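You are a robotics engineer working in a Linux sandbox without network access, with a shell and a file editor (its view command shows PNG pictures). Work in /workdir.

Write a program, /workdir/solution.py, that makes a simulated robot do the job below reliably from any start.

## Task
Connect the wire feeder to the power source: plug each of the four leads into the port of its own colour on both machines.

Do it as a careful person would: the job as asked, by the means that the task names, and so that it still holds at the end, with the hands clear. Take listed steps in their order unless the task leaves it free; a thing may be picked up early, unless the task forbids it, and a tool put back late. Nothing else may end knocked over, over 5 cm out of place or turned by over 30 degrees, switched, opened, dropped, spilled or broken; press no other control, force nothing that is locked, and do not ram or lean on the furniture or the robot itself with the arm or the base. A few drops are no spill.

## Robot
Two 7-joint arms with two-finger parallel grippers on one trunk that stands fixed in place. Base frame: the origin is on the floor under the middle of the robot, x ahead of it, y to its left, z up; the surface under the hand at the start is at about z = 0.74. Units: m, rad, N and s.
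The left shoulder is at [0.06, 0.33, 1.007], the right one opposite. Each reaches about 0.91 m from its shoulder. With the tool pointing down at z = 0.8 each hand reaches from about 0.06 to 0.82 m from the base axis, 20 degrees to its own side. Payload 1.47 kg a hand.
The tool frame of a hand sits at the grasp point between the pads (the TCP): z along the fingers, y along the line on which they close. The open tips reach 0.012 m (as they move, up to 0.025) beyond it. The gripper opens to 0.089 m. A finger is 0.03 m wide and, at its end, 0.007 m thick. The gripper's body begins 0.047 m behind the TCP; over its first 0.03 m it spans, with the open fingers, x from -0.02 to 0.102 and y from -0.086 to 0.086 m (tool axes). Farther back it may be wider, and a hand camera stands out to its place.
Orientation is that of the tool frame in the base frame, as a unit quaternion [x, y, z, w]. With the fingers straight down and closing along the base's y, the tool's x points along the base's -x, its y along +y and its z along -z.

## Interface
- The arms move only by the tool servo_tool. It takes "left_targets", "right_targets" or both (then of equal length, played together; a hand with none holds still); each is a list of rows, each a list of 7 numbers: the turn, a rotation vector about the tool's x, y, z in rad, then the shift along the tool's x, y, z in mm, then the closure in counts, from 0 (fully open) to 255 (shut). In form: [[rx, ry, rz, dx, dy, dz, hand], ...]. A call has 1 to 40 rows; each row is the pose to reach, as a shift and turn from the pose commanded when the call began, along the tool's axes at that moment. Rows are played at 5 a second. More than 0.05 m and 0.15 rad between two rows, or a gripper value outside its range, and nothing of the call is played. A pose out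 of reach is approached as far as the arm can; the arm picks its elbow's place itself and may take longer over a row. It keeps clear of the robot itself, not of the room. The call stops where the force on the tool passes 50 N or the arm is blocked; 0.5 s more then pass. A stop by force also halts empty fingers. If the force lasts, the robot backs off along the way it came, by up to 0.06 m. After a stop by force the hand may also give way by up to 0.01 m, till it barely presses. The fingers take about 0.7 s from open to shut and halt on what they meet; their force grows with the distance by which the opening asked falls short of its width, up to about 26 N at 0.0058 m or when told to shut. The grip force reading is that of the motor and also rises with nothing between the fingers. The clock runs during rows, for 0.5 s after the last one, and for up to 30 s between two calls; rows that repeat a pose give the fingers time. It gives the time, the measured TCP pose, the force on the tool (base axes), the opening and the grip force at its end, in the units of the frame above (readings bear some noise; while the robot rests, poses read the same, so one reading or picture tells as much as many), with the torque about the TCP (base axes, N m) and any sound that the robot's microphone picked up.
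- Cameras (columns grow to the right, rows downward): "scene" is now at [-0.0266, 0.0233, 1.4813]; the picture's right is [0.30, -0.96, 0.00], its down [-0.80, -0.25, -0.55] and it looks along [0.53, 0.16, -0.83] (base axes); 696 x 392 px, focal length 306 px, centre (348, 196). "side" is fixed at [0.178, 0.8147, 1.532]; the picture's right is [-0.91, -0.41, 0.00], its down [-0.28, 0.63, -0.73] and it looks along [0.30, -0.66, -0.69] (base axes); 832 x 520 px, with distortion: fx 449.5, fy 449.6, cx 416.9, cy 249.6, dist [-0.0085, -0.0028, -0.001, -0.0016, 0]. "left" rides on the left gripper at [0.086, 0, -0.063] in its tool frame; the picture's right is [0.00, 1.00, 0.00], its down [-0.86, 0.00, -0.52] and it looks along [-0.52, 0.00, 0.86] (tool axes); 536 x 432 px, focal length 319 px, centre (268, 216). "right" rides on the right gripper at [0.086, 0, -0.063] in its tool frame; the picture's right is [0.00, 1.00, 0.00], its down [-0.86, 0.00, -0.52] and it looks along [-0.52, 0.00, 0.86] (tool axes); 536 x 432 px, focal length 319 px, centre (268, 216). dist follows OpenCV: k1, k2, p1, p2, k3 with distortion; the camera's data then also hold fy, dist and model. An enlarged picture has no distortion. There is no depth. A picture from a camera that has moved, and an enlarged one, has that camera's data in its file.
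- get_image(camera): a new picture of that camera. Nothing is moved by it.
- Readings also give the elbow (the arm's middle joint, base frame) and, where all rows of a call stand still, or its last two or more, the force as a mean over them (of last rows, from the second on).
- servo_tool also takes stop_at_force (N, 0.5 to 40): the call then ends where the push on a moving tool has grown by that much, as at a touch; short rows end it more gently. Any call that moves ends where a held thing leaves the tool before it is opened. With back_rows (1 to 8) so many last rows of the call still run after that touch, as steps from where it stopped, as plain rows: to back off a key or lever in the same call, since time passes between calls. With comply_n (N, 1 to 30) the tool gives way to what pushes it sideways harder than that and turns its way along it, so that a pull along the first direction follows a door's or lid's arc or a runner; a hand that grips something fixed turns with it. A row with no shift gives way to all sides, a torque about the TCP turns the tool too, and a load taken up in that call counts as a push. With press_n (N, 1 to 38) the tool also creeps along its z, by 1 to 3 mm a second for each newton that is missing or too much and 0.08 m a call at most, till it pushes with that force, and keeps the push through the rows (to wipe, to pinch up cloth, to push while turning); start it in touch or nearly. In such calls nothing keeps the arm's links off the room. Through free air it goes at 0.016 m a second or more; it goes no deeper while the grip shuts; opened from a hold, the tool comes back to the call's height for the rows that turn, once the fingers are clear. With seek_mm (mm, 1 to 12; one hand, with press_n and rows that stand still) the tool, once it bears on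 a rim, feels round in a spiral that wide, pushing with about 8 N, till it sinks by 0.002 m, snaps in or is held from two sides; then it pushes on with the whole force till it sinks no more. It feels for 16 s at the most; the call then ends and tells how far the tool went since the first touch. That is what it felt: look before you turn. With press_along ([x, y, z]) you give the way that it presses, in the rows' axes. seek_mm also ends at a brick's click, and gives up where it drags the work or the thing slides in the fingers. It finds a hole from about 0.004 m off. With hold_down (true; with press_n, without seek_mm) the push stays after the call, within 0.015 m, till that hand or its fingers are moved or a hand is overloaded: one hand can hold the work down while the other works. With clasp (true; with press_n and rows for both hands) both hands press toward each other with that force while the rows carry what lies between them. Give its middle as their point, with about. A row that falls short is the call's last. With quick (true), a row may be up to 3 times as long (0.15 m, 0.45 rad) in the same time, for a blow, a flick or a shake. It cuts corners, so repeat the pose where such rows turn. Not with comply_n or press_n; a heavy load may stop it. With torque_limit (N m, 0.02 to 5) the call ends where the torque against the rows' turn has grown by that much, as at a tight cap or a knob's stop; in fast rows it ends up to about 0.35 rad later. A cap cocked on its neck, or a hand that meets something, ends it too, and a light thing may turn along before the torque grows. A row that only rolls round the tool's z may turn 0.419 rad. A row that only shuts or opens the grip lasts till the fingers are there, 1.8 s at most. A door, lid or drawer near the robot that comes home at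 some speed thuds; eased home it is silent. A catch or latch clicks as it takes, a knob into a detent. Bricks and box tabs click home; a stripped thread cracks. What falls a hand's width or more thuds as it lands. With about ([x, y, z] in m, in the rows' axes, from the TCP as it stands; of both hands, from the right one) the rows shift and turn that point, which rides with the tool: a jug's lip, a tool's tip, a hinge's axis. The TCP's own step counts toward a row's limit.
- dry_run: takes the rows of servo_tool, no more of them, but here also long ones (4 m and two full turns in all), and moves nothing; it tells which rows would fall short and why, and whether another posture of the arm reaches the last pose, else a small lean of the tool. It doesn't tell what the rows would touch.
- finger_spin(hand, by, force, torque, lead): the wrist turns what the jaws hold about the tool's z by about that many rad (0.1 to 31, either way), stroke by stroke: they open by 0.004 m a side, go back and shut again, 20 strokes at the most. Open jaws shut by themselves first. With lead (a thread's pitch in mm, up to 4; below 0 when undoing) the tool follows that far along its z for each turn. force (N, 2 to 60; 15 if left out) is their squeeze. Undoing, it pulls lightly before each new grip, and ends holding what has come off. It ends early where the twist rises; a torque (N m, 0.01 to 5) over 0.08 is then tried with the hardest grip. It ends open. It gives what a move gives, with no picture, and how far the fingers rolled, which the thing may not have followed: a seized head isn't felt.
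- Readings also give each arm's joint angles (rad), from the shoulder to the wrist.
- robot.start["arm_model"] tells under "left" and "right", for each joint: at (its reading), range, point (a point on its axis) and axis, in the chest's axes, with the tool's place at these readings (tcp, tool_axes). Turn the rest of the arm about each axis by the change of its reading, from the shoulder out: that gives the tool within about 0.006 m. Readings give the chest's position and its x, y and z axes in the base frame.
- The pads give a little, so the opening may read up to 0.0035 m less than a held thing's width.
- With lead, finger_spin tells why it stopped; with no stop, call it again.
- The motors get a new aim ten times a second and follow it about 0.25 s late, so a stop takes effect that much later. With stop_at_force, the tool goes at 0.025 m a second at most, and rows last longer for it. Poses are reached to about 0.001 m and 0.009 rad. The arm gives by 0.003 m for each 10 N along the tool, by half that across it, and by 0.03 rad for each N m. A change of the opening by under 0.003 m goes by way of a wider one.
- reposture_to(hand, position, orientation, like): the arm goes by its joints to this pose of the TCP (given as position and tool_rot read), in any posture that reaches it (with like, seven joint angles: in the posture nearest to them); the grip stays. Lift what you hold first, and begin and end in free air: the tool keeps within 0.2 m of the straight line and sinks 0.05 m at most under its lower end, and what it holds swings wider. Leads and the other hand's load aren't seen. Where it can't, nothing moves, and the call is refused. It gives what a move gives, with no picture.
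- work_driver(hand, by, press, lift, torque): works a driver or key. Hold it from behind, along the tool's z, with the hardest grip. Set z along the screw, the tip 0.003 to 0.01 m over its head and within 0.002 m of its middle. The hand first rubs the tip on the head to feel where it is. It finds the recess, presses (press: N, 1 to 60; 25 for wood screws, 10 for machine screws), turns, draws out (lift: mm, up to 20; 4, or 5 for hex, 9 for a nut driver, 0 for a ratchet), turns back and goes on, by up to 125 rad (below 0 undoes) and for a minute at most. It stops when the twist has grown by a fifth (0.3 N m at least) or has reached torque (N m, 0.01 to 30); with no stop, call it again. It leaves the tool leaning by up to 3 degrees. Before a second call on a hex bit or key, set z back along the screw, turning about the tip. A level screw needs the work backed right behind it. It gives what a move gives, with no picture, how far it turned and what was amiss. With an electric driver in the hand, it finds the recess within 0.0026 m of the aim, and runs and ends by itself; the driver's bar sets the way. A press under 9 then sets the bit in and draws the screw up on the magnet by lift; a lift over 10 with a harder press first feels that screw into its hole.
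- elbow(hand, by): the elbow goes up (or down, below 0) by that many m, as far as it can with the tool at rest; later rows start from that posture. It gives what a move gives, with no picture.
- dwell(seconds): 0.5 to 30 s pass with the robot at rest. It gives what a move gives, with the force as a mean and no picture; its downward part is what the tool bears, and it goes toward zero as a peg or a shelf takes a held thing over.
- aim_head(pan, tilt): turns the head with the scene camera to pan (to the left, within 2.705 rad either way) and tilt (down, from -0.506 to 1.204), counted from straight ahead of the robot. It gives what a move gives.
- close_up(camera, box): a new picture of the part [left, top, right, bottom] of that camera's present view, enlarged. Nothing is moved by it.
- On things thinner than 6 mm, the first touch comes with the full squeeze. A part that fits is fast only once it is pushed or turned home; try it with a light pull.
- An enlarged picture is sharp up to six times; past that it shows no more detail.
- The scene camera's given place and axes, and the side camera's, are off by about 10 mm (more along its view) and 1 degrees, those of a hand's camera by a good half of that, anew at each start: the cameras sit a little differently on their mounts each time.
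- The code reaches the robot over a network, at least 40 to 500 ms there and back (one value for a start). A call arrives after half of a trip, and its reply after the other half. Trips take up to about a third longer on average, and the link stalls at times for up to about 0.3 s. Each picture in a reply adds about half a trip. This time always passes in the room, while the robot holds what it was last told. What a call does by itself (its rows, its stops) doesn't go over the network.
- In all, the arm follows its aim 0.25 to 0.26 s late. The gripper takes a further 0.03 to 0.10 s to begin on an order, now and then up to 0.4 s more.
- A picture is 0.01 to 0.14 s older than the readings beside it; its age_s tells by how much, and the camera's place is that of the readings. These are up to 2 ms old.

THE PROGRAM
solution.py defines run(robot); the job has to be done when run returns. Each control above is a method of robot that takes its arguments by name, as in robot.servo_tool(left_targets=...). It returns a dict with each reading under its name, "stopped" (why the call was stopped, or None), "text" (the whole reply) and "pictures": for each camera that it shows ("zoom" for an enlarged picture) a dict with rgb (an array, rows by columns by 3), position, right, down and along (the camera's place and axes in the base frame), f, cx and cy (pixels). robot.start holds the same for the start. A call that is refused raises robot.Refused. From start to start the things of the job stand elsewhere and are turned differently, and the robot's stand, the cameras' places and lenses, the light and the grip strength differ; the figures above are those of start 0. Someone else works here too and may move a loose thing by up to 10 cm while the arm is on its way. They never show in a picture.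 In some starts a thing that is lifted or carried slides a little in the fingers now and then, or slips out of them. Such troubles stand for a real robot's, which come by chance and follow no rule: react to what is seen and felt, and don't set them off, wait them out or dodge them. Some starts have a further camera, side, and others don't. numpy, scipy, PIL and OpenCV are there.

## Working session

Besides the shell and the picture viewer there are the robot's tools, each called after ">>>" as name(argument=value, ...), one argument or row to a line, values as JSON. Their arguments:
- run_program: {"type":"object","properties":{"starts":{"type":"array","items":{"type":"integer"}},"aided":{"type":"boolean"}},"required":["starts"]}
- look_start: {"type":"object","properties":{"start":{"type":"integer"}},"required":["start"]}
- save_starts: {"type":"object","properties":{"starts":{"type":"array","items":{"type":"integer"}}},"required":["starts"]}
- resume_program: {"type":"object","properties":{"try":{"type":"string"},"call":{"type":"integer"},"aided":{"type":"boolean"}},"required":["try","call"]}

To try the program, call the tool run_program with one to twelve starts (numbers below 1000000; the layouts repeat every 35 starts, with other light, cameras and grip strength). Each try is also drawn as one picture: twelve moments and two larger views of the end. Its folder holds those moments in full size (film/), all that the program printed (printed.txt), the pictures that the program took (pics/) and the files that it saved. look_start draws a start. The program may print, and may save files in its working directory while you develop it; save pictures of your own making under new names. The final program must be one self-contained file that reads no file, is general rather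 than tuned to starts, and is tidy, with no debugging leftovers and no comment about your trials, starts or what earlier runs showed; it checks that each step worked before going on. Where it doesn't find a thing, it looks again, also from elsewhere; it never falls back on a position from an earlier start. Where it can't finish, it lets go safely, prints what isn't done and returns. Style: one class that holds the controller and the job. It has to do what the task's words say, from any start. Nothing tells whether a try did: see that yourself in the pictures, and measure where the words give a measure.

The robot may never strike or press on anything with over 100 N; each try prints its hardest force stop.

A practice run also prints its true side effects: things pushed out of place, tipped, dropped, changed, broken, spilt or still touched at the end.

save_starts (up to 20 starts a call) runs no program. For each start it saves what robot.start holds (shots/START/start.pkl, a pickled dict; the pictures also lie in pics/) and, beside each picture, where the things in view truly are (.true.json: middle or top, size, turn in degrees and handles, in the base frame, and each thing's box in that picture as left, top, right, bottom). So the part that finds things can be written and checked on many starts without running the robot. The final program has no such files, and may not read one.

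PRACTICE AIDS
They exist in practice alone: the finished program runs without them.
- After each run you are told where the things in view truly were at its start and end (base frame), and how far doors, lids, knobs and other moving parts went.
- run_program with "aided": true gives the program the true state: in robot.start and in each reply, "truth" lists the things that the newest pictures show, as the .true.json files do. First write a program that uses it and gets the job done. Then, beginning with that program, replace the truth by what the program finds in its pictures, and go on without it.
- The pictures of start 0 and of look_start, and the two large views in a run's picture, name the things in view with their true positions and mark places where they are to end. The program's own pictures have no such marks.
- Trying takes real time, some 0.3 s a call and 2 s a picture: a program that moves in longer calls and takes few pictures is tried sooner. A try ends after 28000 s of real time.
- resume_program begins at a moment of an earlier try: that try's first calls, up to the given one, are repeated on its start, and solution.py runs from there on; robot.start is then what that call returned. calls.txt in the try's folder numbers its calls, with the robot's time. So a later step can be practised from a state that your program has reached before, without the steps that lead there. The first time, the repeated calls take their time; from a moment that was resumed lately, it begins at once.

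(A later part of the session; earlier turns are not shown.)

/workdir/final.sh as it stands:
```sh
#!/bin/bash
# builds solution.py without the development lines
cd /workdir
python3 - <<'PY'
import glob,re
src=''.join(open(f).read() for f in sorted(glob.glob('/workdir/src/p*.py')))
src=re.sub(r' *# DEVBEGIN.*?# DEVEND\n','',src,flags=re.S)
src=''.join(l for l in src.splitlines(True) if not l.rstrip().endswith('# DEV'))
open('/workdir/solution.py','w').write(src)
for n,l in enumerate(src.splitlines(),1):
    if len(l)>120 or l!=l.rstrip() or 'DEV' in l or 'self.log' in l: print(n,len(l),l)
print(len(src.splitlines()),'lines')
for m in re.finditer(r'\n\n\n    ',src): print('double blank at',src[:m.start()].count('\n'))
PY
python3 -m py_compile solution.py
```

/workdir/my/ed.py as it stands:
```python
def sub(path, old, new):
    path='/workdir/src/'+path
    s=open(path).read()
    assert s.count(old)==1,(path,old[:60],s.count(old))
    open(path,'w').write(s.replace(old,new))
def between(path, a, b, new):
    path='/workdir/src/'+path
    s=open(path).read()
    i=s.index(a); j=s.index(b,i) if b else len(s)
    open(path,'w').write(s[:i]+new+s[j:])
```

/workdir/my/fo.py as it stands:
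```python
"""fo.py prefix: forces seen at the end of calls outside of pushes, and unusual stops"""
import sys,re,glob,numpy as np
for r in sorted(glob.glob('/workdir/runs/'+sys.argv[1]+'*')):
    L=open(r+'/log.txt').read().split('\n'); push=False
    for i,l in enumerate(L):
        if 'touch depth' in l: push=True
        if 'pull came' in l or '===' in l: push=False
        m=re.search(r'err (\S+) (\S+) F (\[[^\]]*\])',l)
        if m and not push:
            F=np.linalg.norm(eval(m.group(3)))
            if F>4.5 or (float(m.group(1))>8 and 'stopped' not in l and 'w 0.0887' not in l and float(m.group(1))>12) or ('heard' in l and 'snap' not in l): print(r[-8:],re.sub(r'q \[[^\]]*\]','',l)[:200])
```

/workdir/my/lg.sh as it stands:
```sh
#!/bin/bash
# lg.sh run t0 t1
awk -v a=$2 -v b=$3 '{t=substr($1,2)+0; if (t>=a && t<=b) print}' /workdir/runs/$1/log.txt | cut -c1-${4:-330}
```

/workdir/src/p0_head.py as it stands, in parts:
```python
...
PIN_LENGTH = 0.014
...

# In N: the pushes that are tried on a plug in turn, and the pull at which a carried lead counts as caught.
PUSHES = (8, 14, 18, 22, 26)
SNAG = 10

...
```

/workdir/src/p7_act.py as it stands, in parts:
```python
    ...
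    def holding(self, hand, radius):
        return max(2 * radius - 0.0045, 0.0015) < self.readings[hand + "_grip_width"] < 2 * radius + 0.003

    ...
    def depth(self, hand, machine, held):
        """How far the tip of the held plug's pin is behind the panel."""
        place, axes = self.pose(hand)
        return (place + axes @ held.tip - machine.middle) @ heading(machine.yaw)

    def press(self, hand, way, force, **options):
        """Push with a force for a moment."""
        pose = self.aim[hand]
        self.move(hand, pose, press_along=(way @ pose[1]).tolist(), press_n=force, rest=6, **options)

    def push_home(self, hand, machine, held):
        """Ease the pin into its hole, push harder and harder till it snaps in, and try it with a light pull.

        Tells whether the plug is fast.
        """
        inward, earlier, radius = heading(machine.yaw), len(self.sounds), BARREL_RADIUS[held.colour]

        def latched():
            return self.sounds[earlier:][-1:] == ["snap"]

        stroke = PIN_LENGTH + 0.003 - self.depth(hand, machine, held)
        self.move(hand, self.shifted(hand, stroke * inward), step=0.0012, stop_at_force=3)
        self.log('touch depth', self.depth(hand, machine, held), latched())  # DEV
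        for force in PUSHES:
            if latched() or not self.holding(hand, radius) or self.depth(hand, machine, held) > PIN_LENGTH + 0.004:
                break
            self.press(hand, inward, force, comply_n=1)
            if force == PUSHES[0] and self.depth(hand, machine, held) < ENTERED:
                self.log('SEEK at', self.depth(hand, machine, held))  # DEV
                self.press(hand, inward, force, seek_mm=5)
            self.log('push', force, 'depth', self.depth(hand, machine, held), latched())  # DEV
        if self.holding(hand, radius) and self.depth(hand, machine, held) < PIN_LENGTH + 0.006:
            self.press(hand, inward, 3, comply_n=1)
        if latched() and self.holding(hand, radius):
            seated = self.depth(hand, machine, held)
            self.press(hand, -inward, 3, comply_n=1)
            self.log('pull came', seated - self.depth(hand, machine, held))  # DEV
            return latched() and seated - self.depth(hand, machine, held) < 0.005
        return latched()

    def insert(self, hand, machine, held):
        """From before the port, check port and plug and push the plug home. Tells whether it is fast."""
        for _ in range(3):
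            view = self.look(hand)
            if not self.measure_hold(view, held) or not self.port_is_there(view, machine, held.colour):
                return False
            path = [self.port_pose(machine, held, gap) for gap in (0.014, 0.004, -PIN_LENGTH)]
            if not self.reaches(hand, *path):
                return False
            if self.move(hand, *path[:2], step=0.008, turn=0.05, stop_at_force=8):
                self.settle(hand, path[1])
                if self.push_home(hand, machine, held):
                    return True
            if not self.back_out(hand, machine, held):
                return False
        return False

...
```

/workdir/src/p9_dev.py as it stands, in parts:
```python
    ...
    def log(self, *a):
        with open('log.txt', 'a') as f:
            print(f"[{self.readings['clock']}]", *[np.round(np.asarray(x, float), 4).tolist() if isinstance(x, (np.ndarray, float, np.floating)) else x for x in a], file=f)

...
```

>>> run_program(
  starts=[714511,293079,850841,411312,912094,791975,965226,848678,747914,607994],
)

```text
start 714511: the program ran to its end; ended at 928 s after 520 calls; force stops 0; side effects: none; picture: runs/028_start714511/film.png
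truly, at the start (base frame, m): blue water hose middle [0.282, -0.06, 0.744]; blue plug middle [0.279, 0.242, 0.747], turned 1.0 degrees; blue plug middle [0.285, -0.362, 0.747], turned -179.0 degrees; yellow gas hose middle [0.446, 0.12, 0.743]; yellow plug middle [0.515, 0.415, 0.747], turned -9.0 degrees; yellow plug middle [0.392, -0.179, 0.747], turned 173.0 degrees; black power cable middle [0.498, -0.018, 0.746]; black plug middle [0.533, 0.282, 0.749], turned -6.0 degrees; black plug middle [0.454, -0.318, 0.749], turned 170.0 degrees; red return hose middle [0.452, 0.059, 0.745]; red plug middle [0.436, 0.36, 0.747], turned -2.0 degrees; red plug middle [0.522, -0.231, 0.747], turned -155.0 degrees
truly, at the end (base frame, m): blue water hose middle [0.465, 0.089, 0.768]; blue plug middle [0.58, 0.254, 0.79], turned -91.0 degrees; blue plug middle [0.612, -0.112, 0.79], turned -109.0 degrees; yellow gas hose middle [0.545, 0.177, 0.786]; yellow plug middle [0.575, 0.126, 0.79], turned -92.0 degrees; yellow plug middle [0.652, 0.01, 0.79], turned -110.0 degrees; black power cable middle [0.475, 0.135, 0.771]; black plug middle [0.582, 0.318, 0.79], turned 89.0 degrees; black plug middle [0.632, -0.051, 0.79], turned 71.0 degrees; red return hose middle [0.454, 0.018, 0.76]; red plug middle [0.577, 0.19, 0.789], turned -93.0 degrees; red plug middle [0.592, -0.173, 0.789], turned -108.0 degrees
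truly, parts that move: white sample box lid flap turns from 90 (shut) to 0 (open) degrees: 0 at the start, 0 to 0 on the way, 0 at the end
Done: all four leads are seated in both machines.
setbacks [{'black': 3}, {'yellow': 2}]

start 293079: the program ran to its end; ended at 671 s after 332 calls; force stops 0; side effects: none; picture: runs/028_start293079/film.png
truly, at the start (base frame, m): blue water hose middle [0.334, -0.027, 0.744]; blue plug middle [0.273, 0.268, 0.747], turned 12.0 degrees; blue plug middle [0.394, -0.323, 0.747], turned -170.0 degrees; yellow gas hose middle [0.375, 0.169, 0.745]; yellow plug middle [0.398, 0.469, 0.747], turned -4.0 degrees; yellow plug middle [0.316, -0.124, 0.748], turned 157.0 degrees; black power cable middle [0.471, 0.028, 0.746]; black plug middle [0.432, 0.326, 0.749], turned 6.0 degrees; black plug middle [0.486, -0.272, 0.749], turned 179.0 degrees; red return hose middle [0.461, 0.141, 0.744]; red plug middle [0.473, 0.441, 0.747], turned -1.0 degrees; red plug middle [0.395, -0.15, 0.747], turned 156.0 degrees; wire feeder middle [0.692, -0.096, 0.835], turned -113.0 degrees
truly, at the end (base frame, m): blue water hose middle [0.404, 0.125, 0.768]; blue plug middle [0.535, 0.281, 0.79], turned -81.0 degrees; blue plug middle [0.546, -0.069, 0.79], turned -113.0 degrees; yellow gas hose middle [0.425, 0.124, 0.767]; yellow plug middle [0.556, 0.155, 0.79], turned -82.0 degrees; yellow plug middle [0.597, 0.049, 0.79], turned -112.0 degrees; black power cable middle [0.416, 0.176, 0.763]; black plug middle [0.525, 0.344, 0.789], turned -81.0 degrees; black plug middle [0.572, -0.01, 0.79], turned -113.0 degrees; red return hose middle [0.399, 0.062, 0.763]; red plug middle [0.546, 0.218, 0.79],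 turned -81.0 degrees; red plug middle [0.522, -0.128, 0.79], turned -113.0 degrees; white sample box lid flap middle [0.417, -0.6, 0.741], turned to 0.0 degrees (shut 90.0, open 0.0)
truly, parts that move: white sample box lid flap turns from 90 (shut) to 0 (open) degrees: 0 at the start, 0 to 0 on the way, 0 at the end
Done: all four leads are seated in both machines.
setbacks [{'red': 1}, {'black': 1}]

start 850841: the program ran to its end; ended at 620 s after 381 calls; force stops 0; side effects: none; picture: runs/028_start850841/film.png
truly, at the start (base frame, m): blue water hose middle [0.299, -0.005, 0.744]; blue plug middle [0.321, 0.296, 0.747], turned -4.0 degrees; blue plug middle [0.278, -0.306, 0.747], turned 176.0 degrees; yellow gas hose middle [0.417, 0.066, 0.743]; yellow plug middle [0.462, 0.364, 0.747], turned -9.0 degrees; yellow plug middle [0.37, -0.233, 0.747], turned 171.0 degrees; black power cable middle [0.449, -0.093, 0.747]; black plug middle [0.506, 0.204, 0.749], turned 165.0 degrees; black plug middle [0.429, -0.393, 0.75], turned -2.0 degrees; red return hose middle [0.456, -0.068, 0.744]; red plug middle [0.448, 0.234, 0.747], turned 0.0 degrees; red plug middle [0.46, -0.369, 0.747], turned -179.0 degrees; power source middle [0.683, 0.161, 0.855], turned -92.0 degrees
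truly, at the end (base frame, m): blue water hose middle [0.397, 0.023, 0.772]; blue plug middle [0.542, 0.199, 0.79], turned -92.0 degrees; blue plug middle [0.507, -0.189, 0.79], turned -100.0 degrees; yellow gas hose middle [0.388, 0.043, 0.761]; yellow plug middle [0.536, 0.072, 0.79], turned -93.0 degrees; yellow plug middle [0.528, -0.063, 0.79], turned -99.0 degrees; black power cable middle [0.403, 0.077, 0.77]; black plug middle [0.544, 0.263, 0.79], turned 88.0 degrees; black plug middle [0.517, -0.125, 0.79], turned 80.0 degrees; red return hose middle [0.389, -0.046, 0.772]; red plug middle [0.539, 0.135, 0.79], turned 88.0 degrees; red plug middle [0.496, -0.252, 0.79], turned 81.0 degrees
truly, parts that move: white sample box lid flap turns from 90 (shut) to 0 (open) degrees: 0 at the start, 0 to 0 on the way, 0 at the end; white sample box left lid wing turns from 90 (shut) to 0 (open) degrees: 0 at the start, 0 to 0 on the way, 0 at the end; white sample box lid turns from 90 (shut) to 0 (open) degrees: 0 at the start, 0 to 0 on the way, 0 at the end; white sample box right lid wing turns from 90 (shut) to 0 (open) degrees: 0 at the start, 0 to 0 on the way, 0 at the end
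Done: all four leads are seated in both machines.
setbacks [{'black': 1, 'red': 1}, {'red': 1, 'black': 1, 'yellow': 1}]

start 411312: the program ran to its end; ended at 644 s after 326 calls; force stops 0; side effects: none; picture: runs/028_start411312/film.png
truly, at the start (base frame, m): blue water hose middle [0.312, 0.146, 0.746]; blue plug middle [0.304, 0.449, 0.747], turned 5.0 degrees; blue plug middle [0.306, -0.157, 0.748], turned 180.0 degrees; yellow gas hose middle [0.319, 0.082, 0.743]; yellow plug middle [0.268, 0.378, 0.747], turned 8.0 degrees; yellow plug middle [0.369, -0.216, 0.747], turned -176.0 degrees; black power cable middle [0.338, 0.027, 0.746]; black plug middle [0.403, 0.323, 0.749], turned -11.0 degrees; black plug middle [0.261, -0.265, 0.749], turned 166.0 degrees; red return hose middle [0.457, 0.06, 0.744]; red plug middle [0.451, 0.362, 0.747], turned 1.0 degrees; red plug middle [0.458, -0.242, 0.747], turned -179.0 degrees; wire feeder middle [0.699, -0.091, 0.835], turned -92.0 degrees
truly, at the end (base frame, m): blue water hose middle [0.404, 0.072, 0.767]; blue plug middle [0.508, 0.26, 0.79], turned -73.0 degrees; blue plug middle [0.555, -0.118, 0.79], turned -93.0 degrees; yellow gas hose middle [0.398, 0.076, 0.767]; yellow plug middle [0.546, 0.137, 0.79], turned -74.0 degrees; yellow plug middle [0.559, 0.01, 0.79], turned -92.0 degrees; black power cable middle [0.395, 0.109, 0.764]; black plug middle [0.488, 0.32, 0.789], turned -72.0 degrees; black plug middle [0.557, -0.054, 0.79], turned -92.0 degrees; red return hose middle [0.409, -0.006, 0.764]; red plug middle [0.527, 0.198, 0.79], turned 107.0 degrees; red plug middle [0.552, -0.182, 0.79], turned 87.0 degrees; white sample box lid flap middle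 [0.417, -0.599, 0.741], turned to 0.0 degrees (shut 90.0, open 0.0)
truly, parts that move: white sample box lid flap turns from 90 (shut) to 0 (open) degrees: 0 at the start, 0 to 0 on the way, 0 at the end
Done: all four leads are seated in both machines.
setbacks [{'red': 1}, {}]

start 912094: the program ran to its end; ended at 567 s after 345 calls; force stops 0; side effects: none; picture: runs/028_start912094/film.png
truly, at the start (base frame, m): blue water hose middle [0.325, 0.122, 0.744]; blue plug middle [0.364, 0.422, 0.747], turned -7.0 degrees; blue plug middle [0.287, -0.177, 0.747], turned 173.0 degrees; yellow gas hose middle [0.414, 0.17, 0.743]; yellow plug middle [0.439, 0.47, 0.747], turned -5.0 degrees; yellow plug middle [0.386, -0.131, 0.747], turned 174.0 degrees; black power cable middle [0.382, 0.043, 0.746]; black plug middle [0.44, 0.34, 0.749], turned -10.0 degrees; black plug middle [0.325, -0.254, 0.749], turned 170.0 degrees; red return hose middle [0.553, 0.086, 0.744]; red plug middle [0.498, 0.383, 0.747], turned 10.0 degrees; red plug middle [0.604, -0.212, 0.747], turned -170.0 degrees; power source middle [0.691, 0.303, 0.855], turned -97.0 degrees
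truly, at the end (base frame, m): blue water hose middle [0.448, 0.162, 0.77]; blue plug middle [0.553, 0.351, 0.79], turned -96.0 degrees; blue plug middle [0.587, -0.04, 0.79], turned -90.0 degrees; yellow gas hose middle [0.421, 0.172, 0.761]; yellow plug middle [0.538, 0.224, 0.79], turned -97.0 degrees; yellow plug middle [0.586, 0.088, 0.79], turned -89.0 degrees; black power cable middle [0.453, 0.223, 0.769]; black plug middle [0.56, 0.414, 0.79], turned -95.0 degrees; black plug middle [0.587, 0.024, 0.79], turned -90.0 degrees; red return hose middle [0.45, 0.091, 0.761]; red plug middle [0.545, 0.287, 0.79], turned -96.0 degrees; red plug middle [0.588, -0.104, 0.79], turned -90.0 degrees; white sample box lid flap middle [0.467, -0.549, 0.741], turned to 0.0 degrees (shut 90.0, open 0.0); white sample box left lid wing middle [0.363, -0.647, 0.741], turned to 0.0 degrees (shut 90.0, open 0.0)
truly, parts that move: white sample box lid flap turns from 90 (shut) to 0 (open) degrees: 0 at the start, 0 to 0 on the way, 0 at the end; white sample box left lid wing turns from 90 (shut) to 0 (open) degrees: 0 at the start, 0 to 0 on the way, 0 at the end; white sample box right lid wing turns from 90 (shut) to 0 (open) degrees: 0 at the start, 0 to 0 on the way, 0 at the end
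Done: all four leads are seated in both machines.
setbacks [{'red': 1}, {'red': 1}]

start 791975: the program ran to its end; ended at 682 s after 373 calls; force stops 0; side effects: none; picture: runs/028_start791975/film.png
truly, at the start (base frame, m): blue water hose middle [0.362, 0.068, 0.744]; blue plug middle [0.344, 0.369, 0.747], turned 3.0 degrees; blue plug middle [0.38, -0.234, 0.747], turned -177.0 degrees; yellow gas hose middle [0.385, 0.24, 0.743]; yellow plug middle [0.346, 0.54, 0.747], turned 7.0 degrees; yellow plug middle [0.422, -0.059, 0.747], turned -173.0 degrees; black power cable middle [0.472, 0.158, 0.744]; black plug middle [0.479, 0.461, 0.749], turned -1.0 degrees; black plug middle [0.473, -0.143, 0.749], turned -175.0 degrees; red return hose middle [0.554, 0.261, 0.744]; red plug middle [0.591, 0.561, 0.747], turned -10.0 degrees; red plug middle [0.581, -0.034, 0.747], turned -161.0 degrees
truly, at the end (base frame, m): blue water hose middle [0.481, 0.191, 0.771]; blue plug middle [0.63, 0.369, 0.79], turned -86.0 degrees; blue plug middle [0.587, -0.016, 0.79], turned -95.0 degrees; yellow gas hose middle [0.467, 0.195, 0.763]; yellow plug middle [0.638, 0.241, 0.79], turned -87.0 degrees; yellow plug middle [0.599, 0.111, 0.79], turned -94.0 degrees; black power cable middle [0.486, 0.247, 0.762]; black plug middle [0.626, 0.432, 0.79], turned -86.0 degrees; black plug middle [0.594, 0.048, 0.79], turned -95.0 degrees; red return hose middle [0.486, 0.12, 0.761]; red plug middle [0.634, 0.305, 0.79], turned -86.0 degrees; red plug middle [0.583, -0.08, 0.79], turned -95.0 degrees; white sample box left lid wing middle [0.363, -0.597, 0.741], turned to 0.0 degrees (shut 90.0, open 0.0); white sample box lid flap middle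 [0.467, -0.499, 0.741], turned to 0.0 degrees (shut 90.0, open 0.0); white sample box lid middle [0.467, -0.6, 0.741], turned to 0.0 degrees (shut 90.0, open 0.0)
truly, parts that move: white sample box left lid wing turns from 90 (shut) to 0 (open) degrees: 0 at the start, 0 to 0 on the way, 0 at the end; white sample box lid flap turns from 90 (shut) to 0 (open) degrees: 0 at the start, 0 to 0 on the way, 0 at the end; white sample box lid turns from 90 (shut) to 0 (open) degrees: 0 at the start, 0 to 0 on the way, 0 at the end
Done: all four leads are seated in both machines.
setbacks [{}, {'red': 3, 'black': 1}]

start 965226: the program ran to its end; ended at 576 s after 350 calls; force stops 0; side effects: none; picture: runs/028_start965226/film.png
truly, at the start (base frame, m): blue water hose middle [0.413, 0.122, 0.745]; blue plug middle [0.41, 0.421, 0.747], turned -2.0 degrees; blue plug middle [0.492, -0.165, 0.748], turned -150.0 degrees; yellow gas hose middle [0.453, 0.055, 0.743]; yellow plug middle [0.507, 0.353, 0.747], turned -9.0 degrees; yellow plug middle [0.416, -0.245, 0.747], turned 179.0 degrees; black power cable middle [0.484, -0.049, 0.744]; black plug middle [0.535, 0.249, 0.749], turned -10.0 degrees; black plug middle [0.429, -0.346, 0.749], turned 170.0 degrees; red return hose middle [0.601, 0.022, 0.744]; red plug middle [0.608, 0.324, 0.747], turned -2.0 degrees; red plug middle [0.589, -0.28, 0.747], turned 178.0 degrees
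truly, at the end (base frame, m): blue water hose middle [0.535, 0.018, 0.767]; blue plug middle [0.655, 0.209, 0.79], turned -76.0 degrees; blue plug middle [0.668, -0.174, 0.79], turned -87.0 degrees; yellow gas hose middle [0.522, 0.011, 0.764]; yellow plug middle [0.688, 0.086, 0.79], turned -76.0 degrees; yellow plug middle [0.661, -0.047, 0.79], turned -86.0 degrees; black power cable middle [0.527, 0.064, 0.763]; black plug middle [0.639, 0.271, 0.79], turned -75.0 degrees; black plug middle [0.665, -0.111, 0.79], turned -87.0 degrees; red return hose middle [0.548, -0.058, 0.76]; red plug middle [0.671, 0.147, 0.79], turned -76.0 degrees; red plug middle [0.671, -0.238, 0.79], turned -87.0 degrees
truly, parts that move: white sample box lid flap turns from 90 (shut) to 0 (open) degrees: 0 at the start, 0 to 0 on the way, 0 at the end
Done: all four leads are seated in both machines.
setbacks [{'red': 1}, {'black': 1, 'blue': 1}]

start 848678: the program ran to its end; ended at 709 s after 365 calls; force stops 0; side effects: none; picture: runs/028_start848678/film.png
truly, at the start (base frame, m): blue water hose middle [0.429, -0.041, 0.744]; blue plug middle [0.414, 0.261, 0.747], turned 3.0 degrees; blue plug middle [0.445, -0.342, 0.747], turned -177.0 degrees; yellow gas hose middle [0.558, 0.1, 0.743]; yellow plug middle [0.533, 0.401, 0.747], turned 5.0 degrees; yellow plug middle [0.58, -0.201, 0.747], turned -175.0 degrees; black power cable middle [0.617, -0.049, 0.744]; black plug middle [0.638, 0.253, 0.749], turned -4.0 degrees; black plug middle [0.591, -0.349, 0.749], turned 176.0 degrees; red return hose middle [0.666, -0.006, 0.744]; red plug middle [0.676, 0.295, 0.747], turned -2.0 degrees; red plug middle [0.651, -0.308, 0.747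], turned 178.0 degrees
truly, at the end (base frame, m): blue water hose middle [0.57, 0.048, 0.77]; blue plug middle [0.715, 0.216, 0.79], turned -89.0 degrees; blue plug middle [0.684, -0.151, 0.79], turned -92.0 degrees; yellow gas hose middle [0.566, 0.078, 0.765]; yellow plug middle [0.716, 0.089, 0.79], turned -91.0 degrees; yellow plug middle [0.688, -0.023, 0.79], turned -91.0 degrees; black power cable middle [0.575, 0.107, 0.761]; black plug middle [0.715, 0.28, 0.789], turned -89.0 degrees; black plug middle [0.686, -0.087, 0.79], turned -92.0 degrees; red return hose middle [0.571, -0.025, 0.762]; red plug middle [0.715, 0.152, 0.79], turned -89.0 degrees; red plug middle [0.682, -0.215, 0.79], turned -93.0 degrees
truly, parts that move: white sample box lid flap turns from 90 (shut) to 0 (open) degrees: 0 at the start, 0 to 0 on the way, 0 at the end; white sample box right lid wing turns from 90 (shut) to 0 (open) degrees: 0 at the start, 0 to 0 on the way, 0 at the end
Done: all four leads are seated in both machines.
setbacks [{'black': 1, 'red': 1}, {'red': 1, 'yellow': 1}]

start 747914: the program ran to its end; ended at 551 s after 318 calls; force stops 0; side effects: none; picture: runs/028_start747914/film.png
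truly, at the start (base frame, m): blue water hose middle [0.278, -0.061, 0.744]; blue plug middle [0.228, 0.237, 0.747], turned 10.0 degrees; blue plug middle [0.329, -0.359, 0.747], turned -170.0 degrees; yellow gas hose middle [0.37, 0.115, 0.743]; yellow plug middle [0.381, 0.417, 0.747], turned -2.0 degrees; yellow plug middle [0.357, -0.187, 0.747], turned 178.0 degrees; black power cable middle [0.385, -0.05, 0.746]; black plug middle [0.41, 0.252, 0.749], turned -6.0 degrees; black plug middle [0.372, -0.352, 0.749], turned 178.0 degrees; red return hose middle [0.505, -0.067, 0.744]; red plug middle [0.464, 0.232, 0.747], turned 7.0 degrees; red plug middle [0.541, -0.367, 0.747], turned -173.0 degrees; power source middle [0.657, 0.22, 0.855], turned -79.0 degrees
truly, at the end (base frame, m): blue water hose middle [0.383, 0.039, 0.773]; blue plug middle [0.51, 0.225, 0.79], turned -79.0 degrees; blue plug middle [0.522, -0.144, 0.79], turned -88.0 degrees; yellow gas hose middle [0.374, 0.054, 0.767]; yellow plug middle [0.534, 0.1, 0.79], turned -80.0 degrees; yellow plug middle [0.518, -0.016, 0.79], turned -88.0 degrees; black power cable middle [0.38, 0.096, 0.765]; black plug middle [0.498, 0.288, 0.79], turned -79.0 degrees; black plug middle [0.52, -0.08, 0.79], turned -89.0 degrees; red return hose middle [0.391, -0.029, 0.767]; red plug middle [0.522, 0.162, 0.79], turned 100.0 degrees; red plug middle [0.524, -0.208, 0.79], turned 92.0 degrees; white sample box lid flap middle [0.417, -0.65, 0.741], turned to 0.0 degrees (shut 90.0, open 0.0)
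truly, parts that move: white sample box lid flap turns from 90 (shut) to 0 (open) degrees: 0 at the start, 0 to 0 on the way, 0 at the end
Done: all four leads are seated in both machines.
setbacks [{'red': 1}, {}]

start 607994: the program ran to its end; ended at 904 s after 467 calls; force stops 0; side effects: none; picture: runs/028_start607994/film.png
truly, at the start (base frame, m): blue water hose middle [0.43, 0.016, 0.744]; blue plug middle [0.424, 0.318, 0.747], turned 1.0 degrees; blue plug middle [0.437, -0.286, 0.747], turned -179.0 degrees; yellow gas hose middle [0.345, 0.081, 0.743]; yellow plug middle [0.378, 0.381, 0.747], turned -4.0 degrees; yellow plug middle [0.283, -0.212, 0.747], turned 170.0 degrees; black power cable middle [0.333, 0.002, 0.746]; black plug middle [0.273, 0.295, 0.749], turned 7.0 degrees; black plug middle [0.372, -0.295, 0.749], turned -179.0 degrees; red return hose middle [0.515, 0.168, 0.744]; red plug middle [0.564, 0.466, 0.747], turned -10.0 degrees; red plug middle [0.46, -0.129, 0.747], turned 170.0 degrees; wire feeder middle [0.652, -0.063, 0.835], turned -97.0 degrees
truly, at the end (base frame, m): blue water hose middle [0.397, 0.127, 0.765]; blue plug middle [0.543, 0.303, 0.79], turned -88.0 degrees; blue plug middle [0.506, -0.078, 0.79], turned -97.0 degrees; yellow gas hose middle [0.383, 0.147, 0.765]; yellow plug middle [0.543, 0.175, 0.79], turned -91.0 degrees; yellow plug middle [0.521, 0.049, 0.79], turned -96.0 degrees; black power cable middle [0.403, 0.188, 0.77]; black plug middle [0.544, 0.367, 0.79], turned -90.0 degrees; black plug middle [0.514, -0.014, 0.79], turned -97.0 degrees; red return hose middle [0.397, 0.06, 0.762]; red plug middle [0.542, 0.239, 0.789], turned -90.0 degrees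; red plug middle [0.499, -0.141, 0.79], turned -98.0 degrees; white sample box lid flap middle [0.417, -0.6, 0.741], turned to 0.0 degrees (shut 90.0, open 0.0)
truly, parts that move: white sample box lid flap turns from 90 (shut) to 0 (open) degrees: 0 at the start, 0 to 0 on the way, 0 at the end; white sample box lid turns from 90 (shut) to 0 (open) degrees: 0 at the start, 0 to 0 on the way, 0 at the end; white sample box right lid wing turns from 90 (shut) to 0 (open) degrees: 0 at the start, 0 to 0 on the way, 0 at the end
Done: all four leads are seated in both machines.
setbacks [{'red': 2, 'blue': 3}, {'red': 3, 'blue': 1}]
```

```bash
cd /workdir; python3 my/ev.py 028 -q | cut -c1-260; python3 my/fo.py 028 | cut -c1-160 | head -30
```

```text
028_start293079
   [317.2] k17 deliver left red SEEK at 0.0009(k20) => IN
   pushes [18, 18, 18, 22, 18, 18, 18, 14] ports 8 gap -0.5 0.8 clear 0.52 col 0.99 []
028_start411312
   pushes [18, 18, 18, 18, 18, 18, 18, 18] ports 8 gap -0.4 1.8 clear 0.52 col 0.88 [(1.8, 0.53, 1.0, '38')]
028_start607994
   [106.0] k3 deliver left red NO GRIP shallow -0.0001(k6) => not in
   [472.2] k27 LAY left blue [0.468,0.254] 46 spot [0.468,0.254] by [-0.015,0.03] L 0.0 ahead 0.0 lean 0.3 clutter 0 NO GRIP(k28) => not in
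   pushes [18, 18, 18, 18, 18, 18, 18, 18] ports 8 gap -0.6 0.6 clear 0.49 col 0.77 []
028_start714511
   [513.6] k34 LAY right black [0.416,0.073] 87 spot [0.417,-0.028] by [-0.010,-0.125] L 0.114 ahead -0.0 lean 0.0 clutter 4 SNAG(k35) => not in
   [562.0] k37 deliver left black SEEK at 0.0024(k40) push 26 depth 0.0096 False(k40) hold(k41 [0.4, 0.82] 0.6) SEEK at 0.0006(k41) push 26 depth 0.0072 False(k41) => IN
   [838.5] k53 deliver right blue SEEK at 0.0004(k56) => IN
   pushes [14, 18, 18, 18, 18, 18, 18, 22] ports 8 gap -0.7 0.5 clear 0.54 col 0.89 []
028_start747914
   pushes [18, 18, 18, 18, 18, 18, 18, 18] ports 8 gap -0.5 -0.0 clear 0.51 col 0.98 []
028_start791975
   [538.2] k33 deliver left blue SEEK at 0.0014(k36) => IN
   pushes [18, 18, 18, 18, 18, 22, 18, 14] ports 8 gap -0.6 0.8 clear 0.49 col 0.78 []
028_start848678
   [233.6] k11 deliver right black push 26 depth 0.0146 True(k14) => IN
   pushes [18, 18, 18, 18, 18, 18, 22] ports 8 gap -0.5 0.4 clear 0.5 col 0.91 []
028_start850841
   pushes [18, 18, 18, 18, 18, 18, 18, 18] ports 8 gap -0.9 -0.1 clear 0.52 col 0.78 []
028_start912094
   pushes [18, 18, 18, 18, 18, 18, 18, 18] ports 8 gap -0.3 0.1 clear 0.5 col 0.89 []
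028_start965226
   pushes [18, 18, 18, 18, 18, 18, 18, 18] ports 8 gap -0.8 -0.4 clear 0.51 col 0.95 []
rt411312 [437.1]    . r [0.3074, -0.136, 0.7666] err 1.2 0.008 F [-1.3, -1.1, 4.4] w 0.0234 
rt607994 [480.4]    . l [0.4722, 0.2535, 0.7895] err 5.0 0.015 F [-0.2, -1.5, 7.6] w 0.0241 
rt607994 [482.5]    . l [0.4741, 0.2529, 0.7853] err 16.6 0.029 F [-3.6, -1.1, 6.8] w 0.0238  stopped in row 7 (left hand): the force on the tool changed by as 
rt607994 [483.6]    . l [0.4741, 0.2527, 0.7862] err 5.1 0.028 F [-2.8, 0.1, 5.5] w 0.0238 
rt714511 [533.8]    . r [0.4107, -0.1231, 0.808] err 31.1 0.008 F [1.8, 4.6, -1.0] w 0.0056  stopped in row 9 (right hand): the force on the tool changed by as 
```

```bash
cd /workdir && rm -rf src_bak3; cp -r src src_bak3; cat > my/dp.py <<'E'
import sys,glob,re
for r in sorted(sum((glob.glob(f'/workdir/runs/{p}*') for p in sys.argv[1:]),[])):
    print(r.split('/')[-1]); cur=[]; ports=[]
    for l in open(r+'/log.txt'):
        w=l.split()
        if w[1]=='deliver': cur=[w[0],w[2],w[3]]
        elif w[1]=='INHAND': cur.append('n'+w[3]+'/'+w[5])
        elif w[1]=='touch': cur.append('t%.1f'%(1000*float(w[3])))
        elif w[1]=='push': cur.append('%s:%.1f'%(w[2],1000*float(w[4])))
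        elif w[1]=='pull': cur.append('pull%.1f'%(1000*float(w[3])))
        elif w[1]=='===' and w[3]=='IN': print('  ',*cur)
        elif w[1]=='PORT': ports.append(w[2][:3]+w[4])
    print('  ',*ports)
E
python3 my/dp.py 027_start2472 025_start40 028_start411312 028_start714511; tail -1 runs/027_start2472/log.txt;  tail -1 runs/028_start411312/log.txt
```

```text
025_start40
   [90.8] right red n3.8/0.97 n3.7/0.96 t1.4 8:7.3 14:9.6 18:14.1 pull0.0
   [212.9] left red n3.2/0.95 n3.0/0.96 t2.3 8:8.5 14:10.3 18:14.4 pull-0.0
   [288.0] left black n2.4/0.97 n1.0/0.83 t2.1 8:8.1 14:9.1 18:10.2 22:13.8 26:15.0 pull-0.1
   [333.9] right black n3.0/0.95 n3.3/0.95 t2.3 8:8.6 14:10.0 18:14.2 pull0.0
   [386.3] left yellow n3.3/0.96 n2.3/0.89 t1.6 8:8.3 14:10.5 18:14.8 pull0.4
   [439.1] right yellow n4.9/0.98 n4.9/0.97 t4.3 8:8.3 14:9.9 18:14.2 pull-0.2
   [494.3] left blue n3.8/0.96 n1.8/0.82 t1.9 8:7.0 14:10.7 18:15.6 pull-0.2
   [543.9] right blue n3.8/0.96 n3.9/0.95 t4.4 8:8.8 14:12.8 pull0.0
   red-0.0 yel0.0 blu-0.7 bla0.4 red-0.4 yel-0.2 blu0.9 bla-0.5
027_start2472
   [229.5] left red n3.9/0.96 n4.6/0.95 t1.1 8:6.6 14:9.9 18:14.0 pull-0.0
   [362.0] left red n3.4/0.96 n3.0/0.96 t3.5 8:7.8 14:11.8 18:14.0 pull0.2
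   [466.9] left black n2.6/0.95 n2.0/0.96 t3.7 8:8.1 14:11.8 18:13.8 pull-0.0
   [519.7] right black n3.0/0.97 n2.9/0.95 t0.9 8:7.4 14:11.3 18:13.5 pull0.1
   [595.2] left yellow n4.6/1.02 n4.0/1.01 t1.7 8:8.2 14:12.2 18:14.0 pull0.2
   [640.5] right yellow n4.6/0.97 n4.3/0.96 t3.5 8:7.8 14:11.2 18:13.5 pull0.1
   [695.6] right blue n3.4/0.96 n3.4/0.95 t2.2 8:8.1 14:12.4 18:13.8 pull0.1
   [741.2] left blue n4.6/0.96 n3.9/0.95 t0.9 8:6.8 14:12.0 pull0.1
   red-0.0 yel-0.1 blu1.0 bla0.7 red-0.2 yel0.0 blu-0.1 bla-0.4
028_start411312
   [109.7] right red n3.8/0.95 n2.2/0.82 t0.9 8:6.7 14:10.0 18:14.4 pull0.1
   [166.2] left red n3.3/0.94 n2.4/0.88 t2.0 8:7.6 14:10.1 18:14.3 pull-0.0
   [227.7] left black n2.8/0.95 n3.2/0.95 t1.5 8:7.5 14:9.7 18:13.7 pull1.9
   [287.4] right black n3.9/0.96 n3.7/0.94 t0.6 8:6.3 14:10.1 18:14.2 pull0.1
   [352.2] left blue n4.1/0.95 n4.1/0.95 t1.3 8:6.1 14:11.9 18:14.0 pull0.0
   [420.4] right blue n4.6/0.95 n3.6/0.87 t2.4 8:8.1 14:10.9 18:15.1 pull0.2
   [481.1] left yellow n4.2/0.97 n4.6/0.97 t1.5 8:7.9 14:10.3 18:14.4 pull0.2
   [549.3] right yellow n3.6/0.98 n3.0/0.93 t3.8 8:8.5 14:10.3 18:14.2 pull0.1
   red-0.4 yel-0.2 blu-0.3 bla1.8 red-0.3 yel-0.1 blu-0.1 bla0.2
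028_start714511
   [110.2] right red n4.4/0.96 n4.4/0.95 t3.8 8:8.4 14:13.6 pull0.0
   [173.1] left red n3.3/0.95 n2.9/0.94 t2.3 8:8.3 14:10.1 18:14.1 pull-0.0
   [289.4] left yellow n3.1/0.97 n2.7/0.96 t3.9 8:7.9 14:10.5 18:14.0 pull0.1
   [448.1] right yellow n4.1/0.96 n4.2/0.95 t2.9 8:8.3 14:12.4 18:14.2 pull0.0
   [562.0] left black n3.1/0.96 n2.0/0.86 t0.7 8:9.4 14:9.5 18:9.6 22:9.7 26:9.6 n0.4/0.82 t-1.6 8:5.1 14:6.1 18:6.3 22:7.0 26:7.2 n2.0/0.92 t2.1 8:8.1 14:9.8 18:13.8 pull0.2
   [711.4] right black n3.3/0.90 n3.1/0.90 t3.5 8:8.4 14:11.4 18:14.0 pull0.3
   [775.7] left blue n3.6/0.95 n3.0/0.94 t3.4 8:8.0 14:11.9 18:13.8 pull0.1
   [838.5] right blue n3.4/0.95 n2.0/0.86 t0.2 8:7.6 14:9.3 18:10.0 22:13.8 pull-0.1
   red0.5 yel0.0 blu-0.4 bla-0.5 red-0.1 yel-0.2 blu-0.3 bla-0.7
ports [('red', [0.576, 0.269, 0.79]), ('red', [0.538, -0.127, 0.79]), ('yellow', [0.58, 0.205, 0.79]), ('yellow', [0.545, 0.064, 0.79]), ('blue', [0.573, 0.332, 0.79]), ('blue', [0.54, -0.064, 0.79]), ('black', [0.569, 0.396, 0.79]), ('black', [0.543, 0.0, 0.79])]
ports [('red', [0.527, 0.199, 0.79]), ('red', [0.552, -0.182, 0.79]), ('yellow', [0.546, 0.137, 0.79]), ('yellow', [0.559, 0.01, 0.79]), ('blue', [0.509, 0.26, 0.79]), ('blue', [0.555, -0.118, 0.79]), ('black', [0.49, 0.321, 0.79]), ('black', [0.557, -0.054, 0.79])]
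```

```bash
cd /workdir && python3 - <<'E'
import sys; sys.path.insert(0,'my')
from ed import *
between('p7_act.py','''        if self.holding(hand, radius) and self.depth(hand, machine, held) < PIN_LENGTH + 0.006:''','''
    def insert''','''        if self.holding(hand, radius) and self.depth(hand, machine, held) < PIN_LENGTH + 0.006:
            self.press(hand, inward, LIGHT, comply_n=1)
        if latched() and self.holding(hand, radius):
            seated = self.depth(hand, machine, held)
            self.press(hand, -inward, LIGHT, comply_n=1)
            self.log('pull came', seated - self.depth(hand, machine, held))  # DEV
            if not latched() or seated - self.depth(hand, machine, held) > 0.005:
                return False
            for force in (PUSHES[1], LIGHT):
                self.press(hand, inward, force, comply_n=1)
                self.log('push', force, 'depth', self.depth(hand, machine, held), 'after')  # DEV
        return latched()
''')
sub('p7_act.py','''        Tells whether the plug is fast.
''','''        A last push takes up the play of the latch. Tells whether the plug is fast.
''')
sub('p0_head.py','''# In N: the pushes that are tried on a plug in turn, and the pull at which a carried lead counts as caught.
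PUSHES = (8, 14, 18, 22, 26)
''','''# In N: the pushes that are tried on a plug in turn, a light push or pull, and the pull of a lead that is caught.
PUSHES = (8, 14, 18, 22, 26)
LIGHT = 3
''')
E
./final.sh; my/lg.sh 027_start2472 765 786 150; grep -n " 77[0-9]\.\| 78[0-3]\." runs/027_start2472/calls.txt; my/lg.sh 028_start411312 260 280 150
```

```text
1416 lines
[768.0]    . l [0.5341, 0.328, 0.8093] err 2.2 0.010 F [0.7, -0.3, -0.3] w 0.0148 q [-0.4, 0.2, 0.4, 2.5, -3.0, 0.5, 3.0]
[769.4]    . l [0.5353, 0.3292, 0.8094] err 2.9 0.009 F [0.4, 0.8, -0.6] w 0.0148 q [-0.4, 0.2, 0.4, 2.5, -3.0, 0.5, 3.0]
[770.4]    . l [0.5354, 0.3303, 0.8102] err 2.4 0.012 F [0.8, -0.9, -1.3] w 0.0148 q [-0.4, 0.2, 0.4, 2.5, -3.0, 0.5, 3.0]
[772.5]    . l [0.5401, 0.33, 0.8102] err 17.4 0.010 F [-1.2, 0.1, 0.8] w 0.0148 q [-0.4, 0.2, 0.4, 2.5, -3.0, 0.5, 3.0] stopped in row 8 (left hand):
[772.5] touch depth 0.0009 False
[774.4]    . l [0.5463, 0.3301, 0.8099] err 7.0 0.015 F [-3.8, -1.1, -1.4] w 0.0148 q [-0.4, 0.2, 0.4, 2.5, -3.0, 0.5, 3.0]
[774.4] push 8 depth 0.0068 False
[776.4]    . l [0.5516, 0.3304, 0.8101] err 5.3 0.007 F [-9.8, -0.8, -0.7] w 0.0148 q [-0.4, 0.2, 0.4, 2.5, -3.0, 0.5, 2.9] heard: snap
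[776.4] push 14 depth 0.012 True
[778.4]    . l [0.5514, 0.3304, 0.8099] err 0.3 0.012 F [-2.4, 0.2, -3.5] w 0.0148 q [-0.4, 0.2, 0.4, 2.5, -3.0, 0.5, 2.9]
[780.3]    . l [0.5509, 0.3305, 0.8097] err 0.5 0.020 F [2.8, -0.6, -1.0] w 0.0148 q [-0.4, 0.2, 0.4, 2.5, -3.0, 0.5, 3.0]
[780.3] pull came 0.0001
[781.7]    . l [0.549, 0.3303, 0.8077] err 2.8 0.009 F [-0.3, 0.0, 0.5] w 0.0246 q [-0.4, 0.2, 0.4, 2.5, -3.0, 0.5, 3.0]
[783.4]    . l [0.5228, 0.3296, 0.8536] err 3.4 0.009 F [-0.1, -0.3, 0.7] w 0.0246 q [-0.4, -0.0, 0.4, 2.6, -3.0, 0.4, 3.1]
[783.4] ===  blue IN
[785.0]    . l [0.5275, 0.3297, 1.048] err 2.3 0.009 F [0.2, -0.6, -0.5] w 0.0246 q [-0.4, -0.3, 0.2, 2.3, -2.5, -0.3, 2.5]
482:482 770.4 s servo_tool
483:483 772.5 s servo_tool
484:484 774.4 s servo_tool
485:485 776.4 s servo_tool
486:486 778.4 s servo_tool
487:487 780.3 s servo_tool
488:488 781.7 s servo_tool
489:489 783.4 s servo_tool
[260.9]    . l [0.4552, 0.3104, 0.8078] err 1.2 0.005 F [-0.3, -0.6, -0.8] w 0.018 q [-1.7, 0.1, 1.9, 2.8, -2.4, 0.7, 2.8]
[263.3]    . l [0.4601, 0.3111, 0.8071] err 14.9 0.006 F [0.2, -0.7, 0.7] w 0.018 q [-1.7, 0.0, 1.8, 2.8, -2.4, 0.7, 2.8] stopped in row 7 (left hand)
[263.3] touch depth 0.0015 False
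[265.6]    . l [0.466, 0.3133, 0.807] err 6.2 0.010 F [-3.2, -1.4, 0.5] w 0.018 q [-1.6, -0.0, 1.8, 2.8, -2.5, 0.6, 2.9]
[265.6] push 8 depth 0.0075 False
[267.9]    . l [0.4683, 0.3145, 0.807] err 2.6 0.015 F [-12.1, -4.4, -0.6] w 0.018 q [-1.6, -0.0, 1.8, 2.7, -2.5, 0.6, 2.9]
[267.9] push 14 depth 0.0097 False
[270.1]    . l [0.4725, 0.3153, 0.808] err 4.4 0.018 F [-14.7, -4.9, -2.1] w 0.018 q [-1.7, -0.1, 1.8, 2.7, -2.5, 0.5, 2.9] heard: snap
[270.1] push 18 depth 0.0137 True
[272.4]    . l [0.4719, 0.315, 0.8076] err 0.8 0.048 F [-11.1, -1.0, 9.1] w 0.0176 q [-1.6, -0.1, 1.8, 2.7, -2.5, 0.6, 3.0]
[274.8]    . l [0.47, 0.3142, 0.8077] err 2.1 0.009 F [-1.5, 2.6, 5.6] w 0.0176 q [-1.6, -0.1, 1.8, 2.7, -2.5, 0.6, 3.0]
[274.8] pull came 0.0019
[276.9]    . l [0.47, 0.3142, 0.8077] err 0.0 0.000 F [0.4, 0.1, 0.8] w 0.0276 q [-1.6, -0.1, 1.8, 2.7, -2.5, 0.6, 3.0]
[278.7]    . l [0.4454, 0.3073, 0.8516] err 1.3 0.019 F [0.0, -0.5, 0.1] w 0.0276 q [-2.0, 0.5, 2.1, 2.9, -2.3, 0.8, 2.3]
[278.7] ===  black IN
```

```bash
cd /workdir && ls && diff -r src src_bak3; cat build.sh final.sh; wc -l solution.py
```

```text
__pycache__
build.sh
final.sh
my
pics
runs
shots
solution.py
src
src_bak1
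src_bak2
src_bak3
start0
diff -r src/p0_head.py src_bak3/p0_head.py
60c60
< # In N: the pushes that are tried on a plug in turn, a light push or pull, and the pull of a lead that is caught.
---
> # In N: the pushes that are tried on a plug in turn, and the pull at which a carried lead counts as caught.
62d61
< LIGHT = 3
diff -r src/p7_act.py src_bak3/p7_act.py
124c124
<         A last push takes up the play of the latch. Tells whether the plug is fast.
---
>         Tells whether the plug is fast.
143c143
<             self.press(hand, inward, LIGHT, comply_n=1)
---
>             self.press(hand, inward, 3, comply_n=1)
146c146
<             self.press(hand, -inward, LIGHT, comply_n=1)
---
>             self.press(hand, -inward, 3, comply_n=1)
148,152c148
<             if not latched() or seated - self.depth(hand, machine, held) > 0.005:
<                 return False
<             for force in (PUSHES[1], LIGHT):
<                 self.press(hand, inward, force, comply_n=1)
<                 self.log('push', force, 'depth', self.depth(hand, machine, held), 'after')  # DEV
---
>             return latched() and seated - self.depth(hand, machine, held) < 0.005
#!/bin/bash
cd /workdir; cat src/p*.py > solution.py; python3 -m py_compile solution.py
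#!/bin/bash
# builds solution.py without the development lines
cd /workdir
python3 - <<'PY'
import glob,re
src=''.join(open(f).read() for f in sorted(glob.glob('/workdir/src/p*.py')))
src=re.sub(r' *# DEVBEGIN.*?# DEVEND\n','',src,flags=re.S)
src=''.join(l for l in src.splitlines(True) if not l.rstrip().endswith('# DEV'))
open('/workdir/solution.py','w').write(src)
for n,l in enumerate(src.splitlines(),1):
    if len(l)>120 or l!=l.rstrip() or 'DEV' in l or 'self.log' in l: print(n,len(l),l)
print(len(src.splitlines()),'lines')
for m in re.finditer(r'\n\n\n    ',src): print('double blank at',src[:m.start()].count('\n'))
PY
python3 -m py_compile solution.py
1416 solution.py
```

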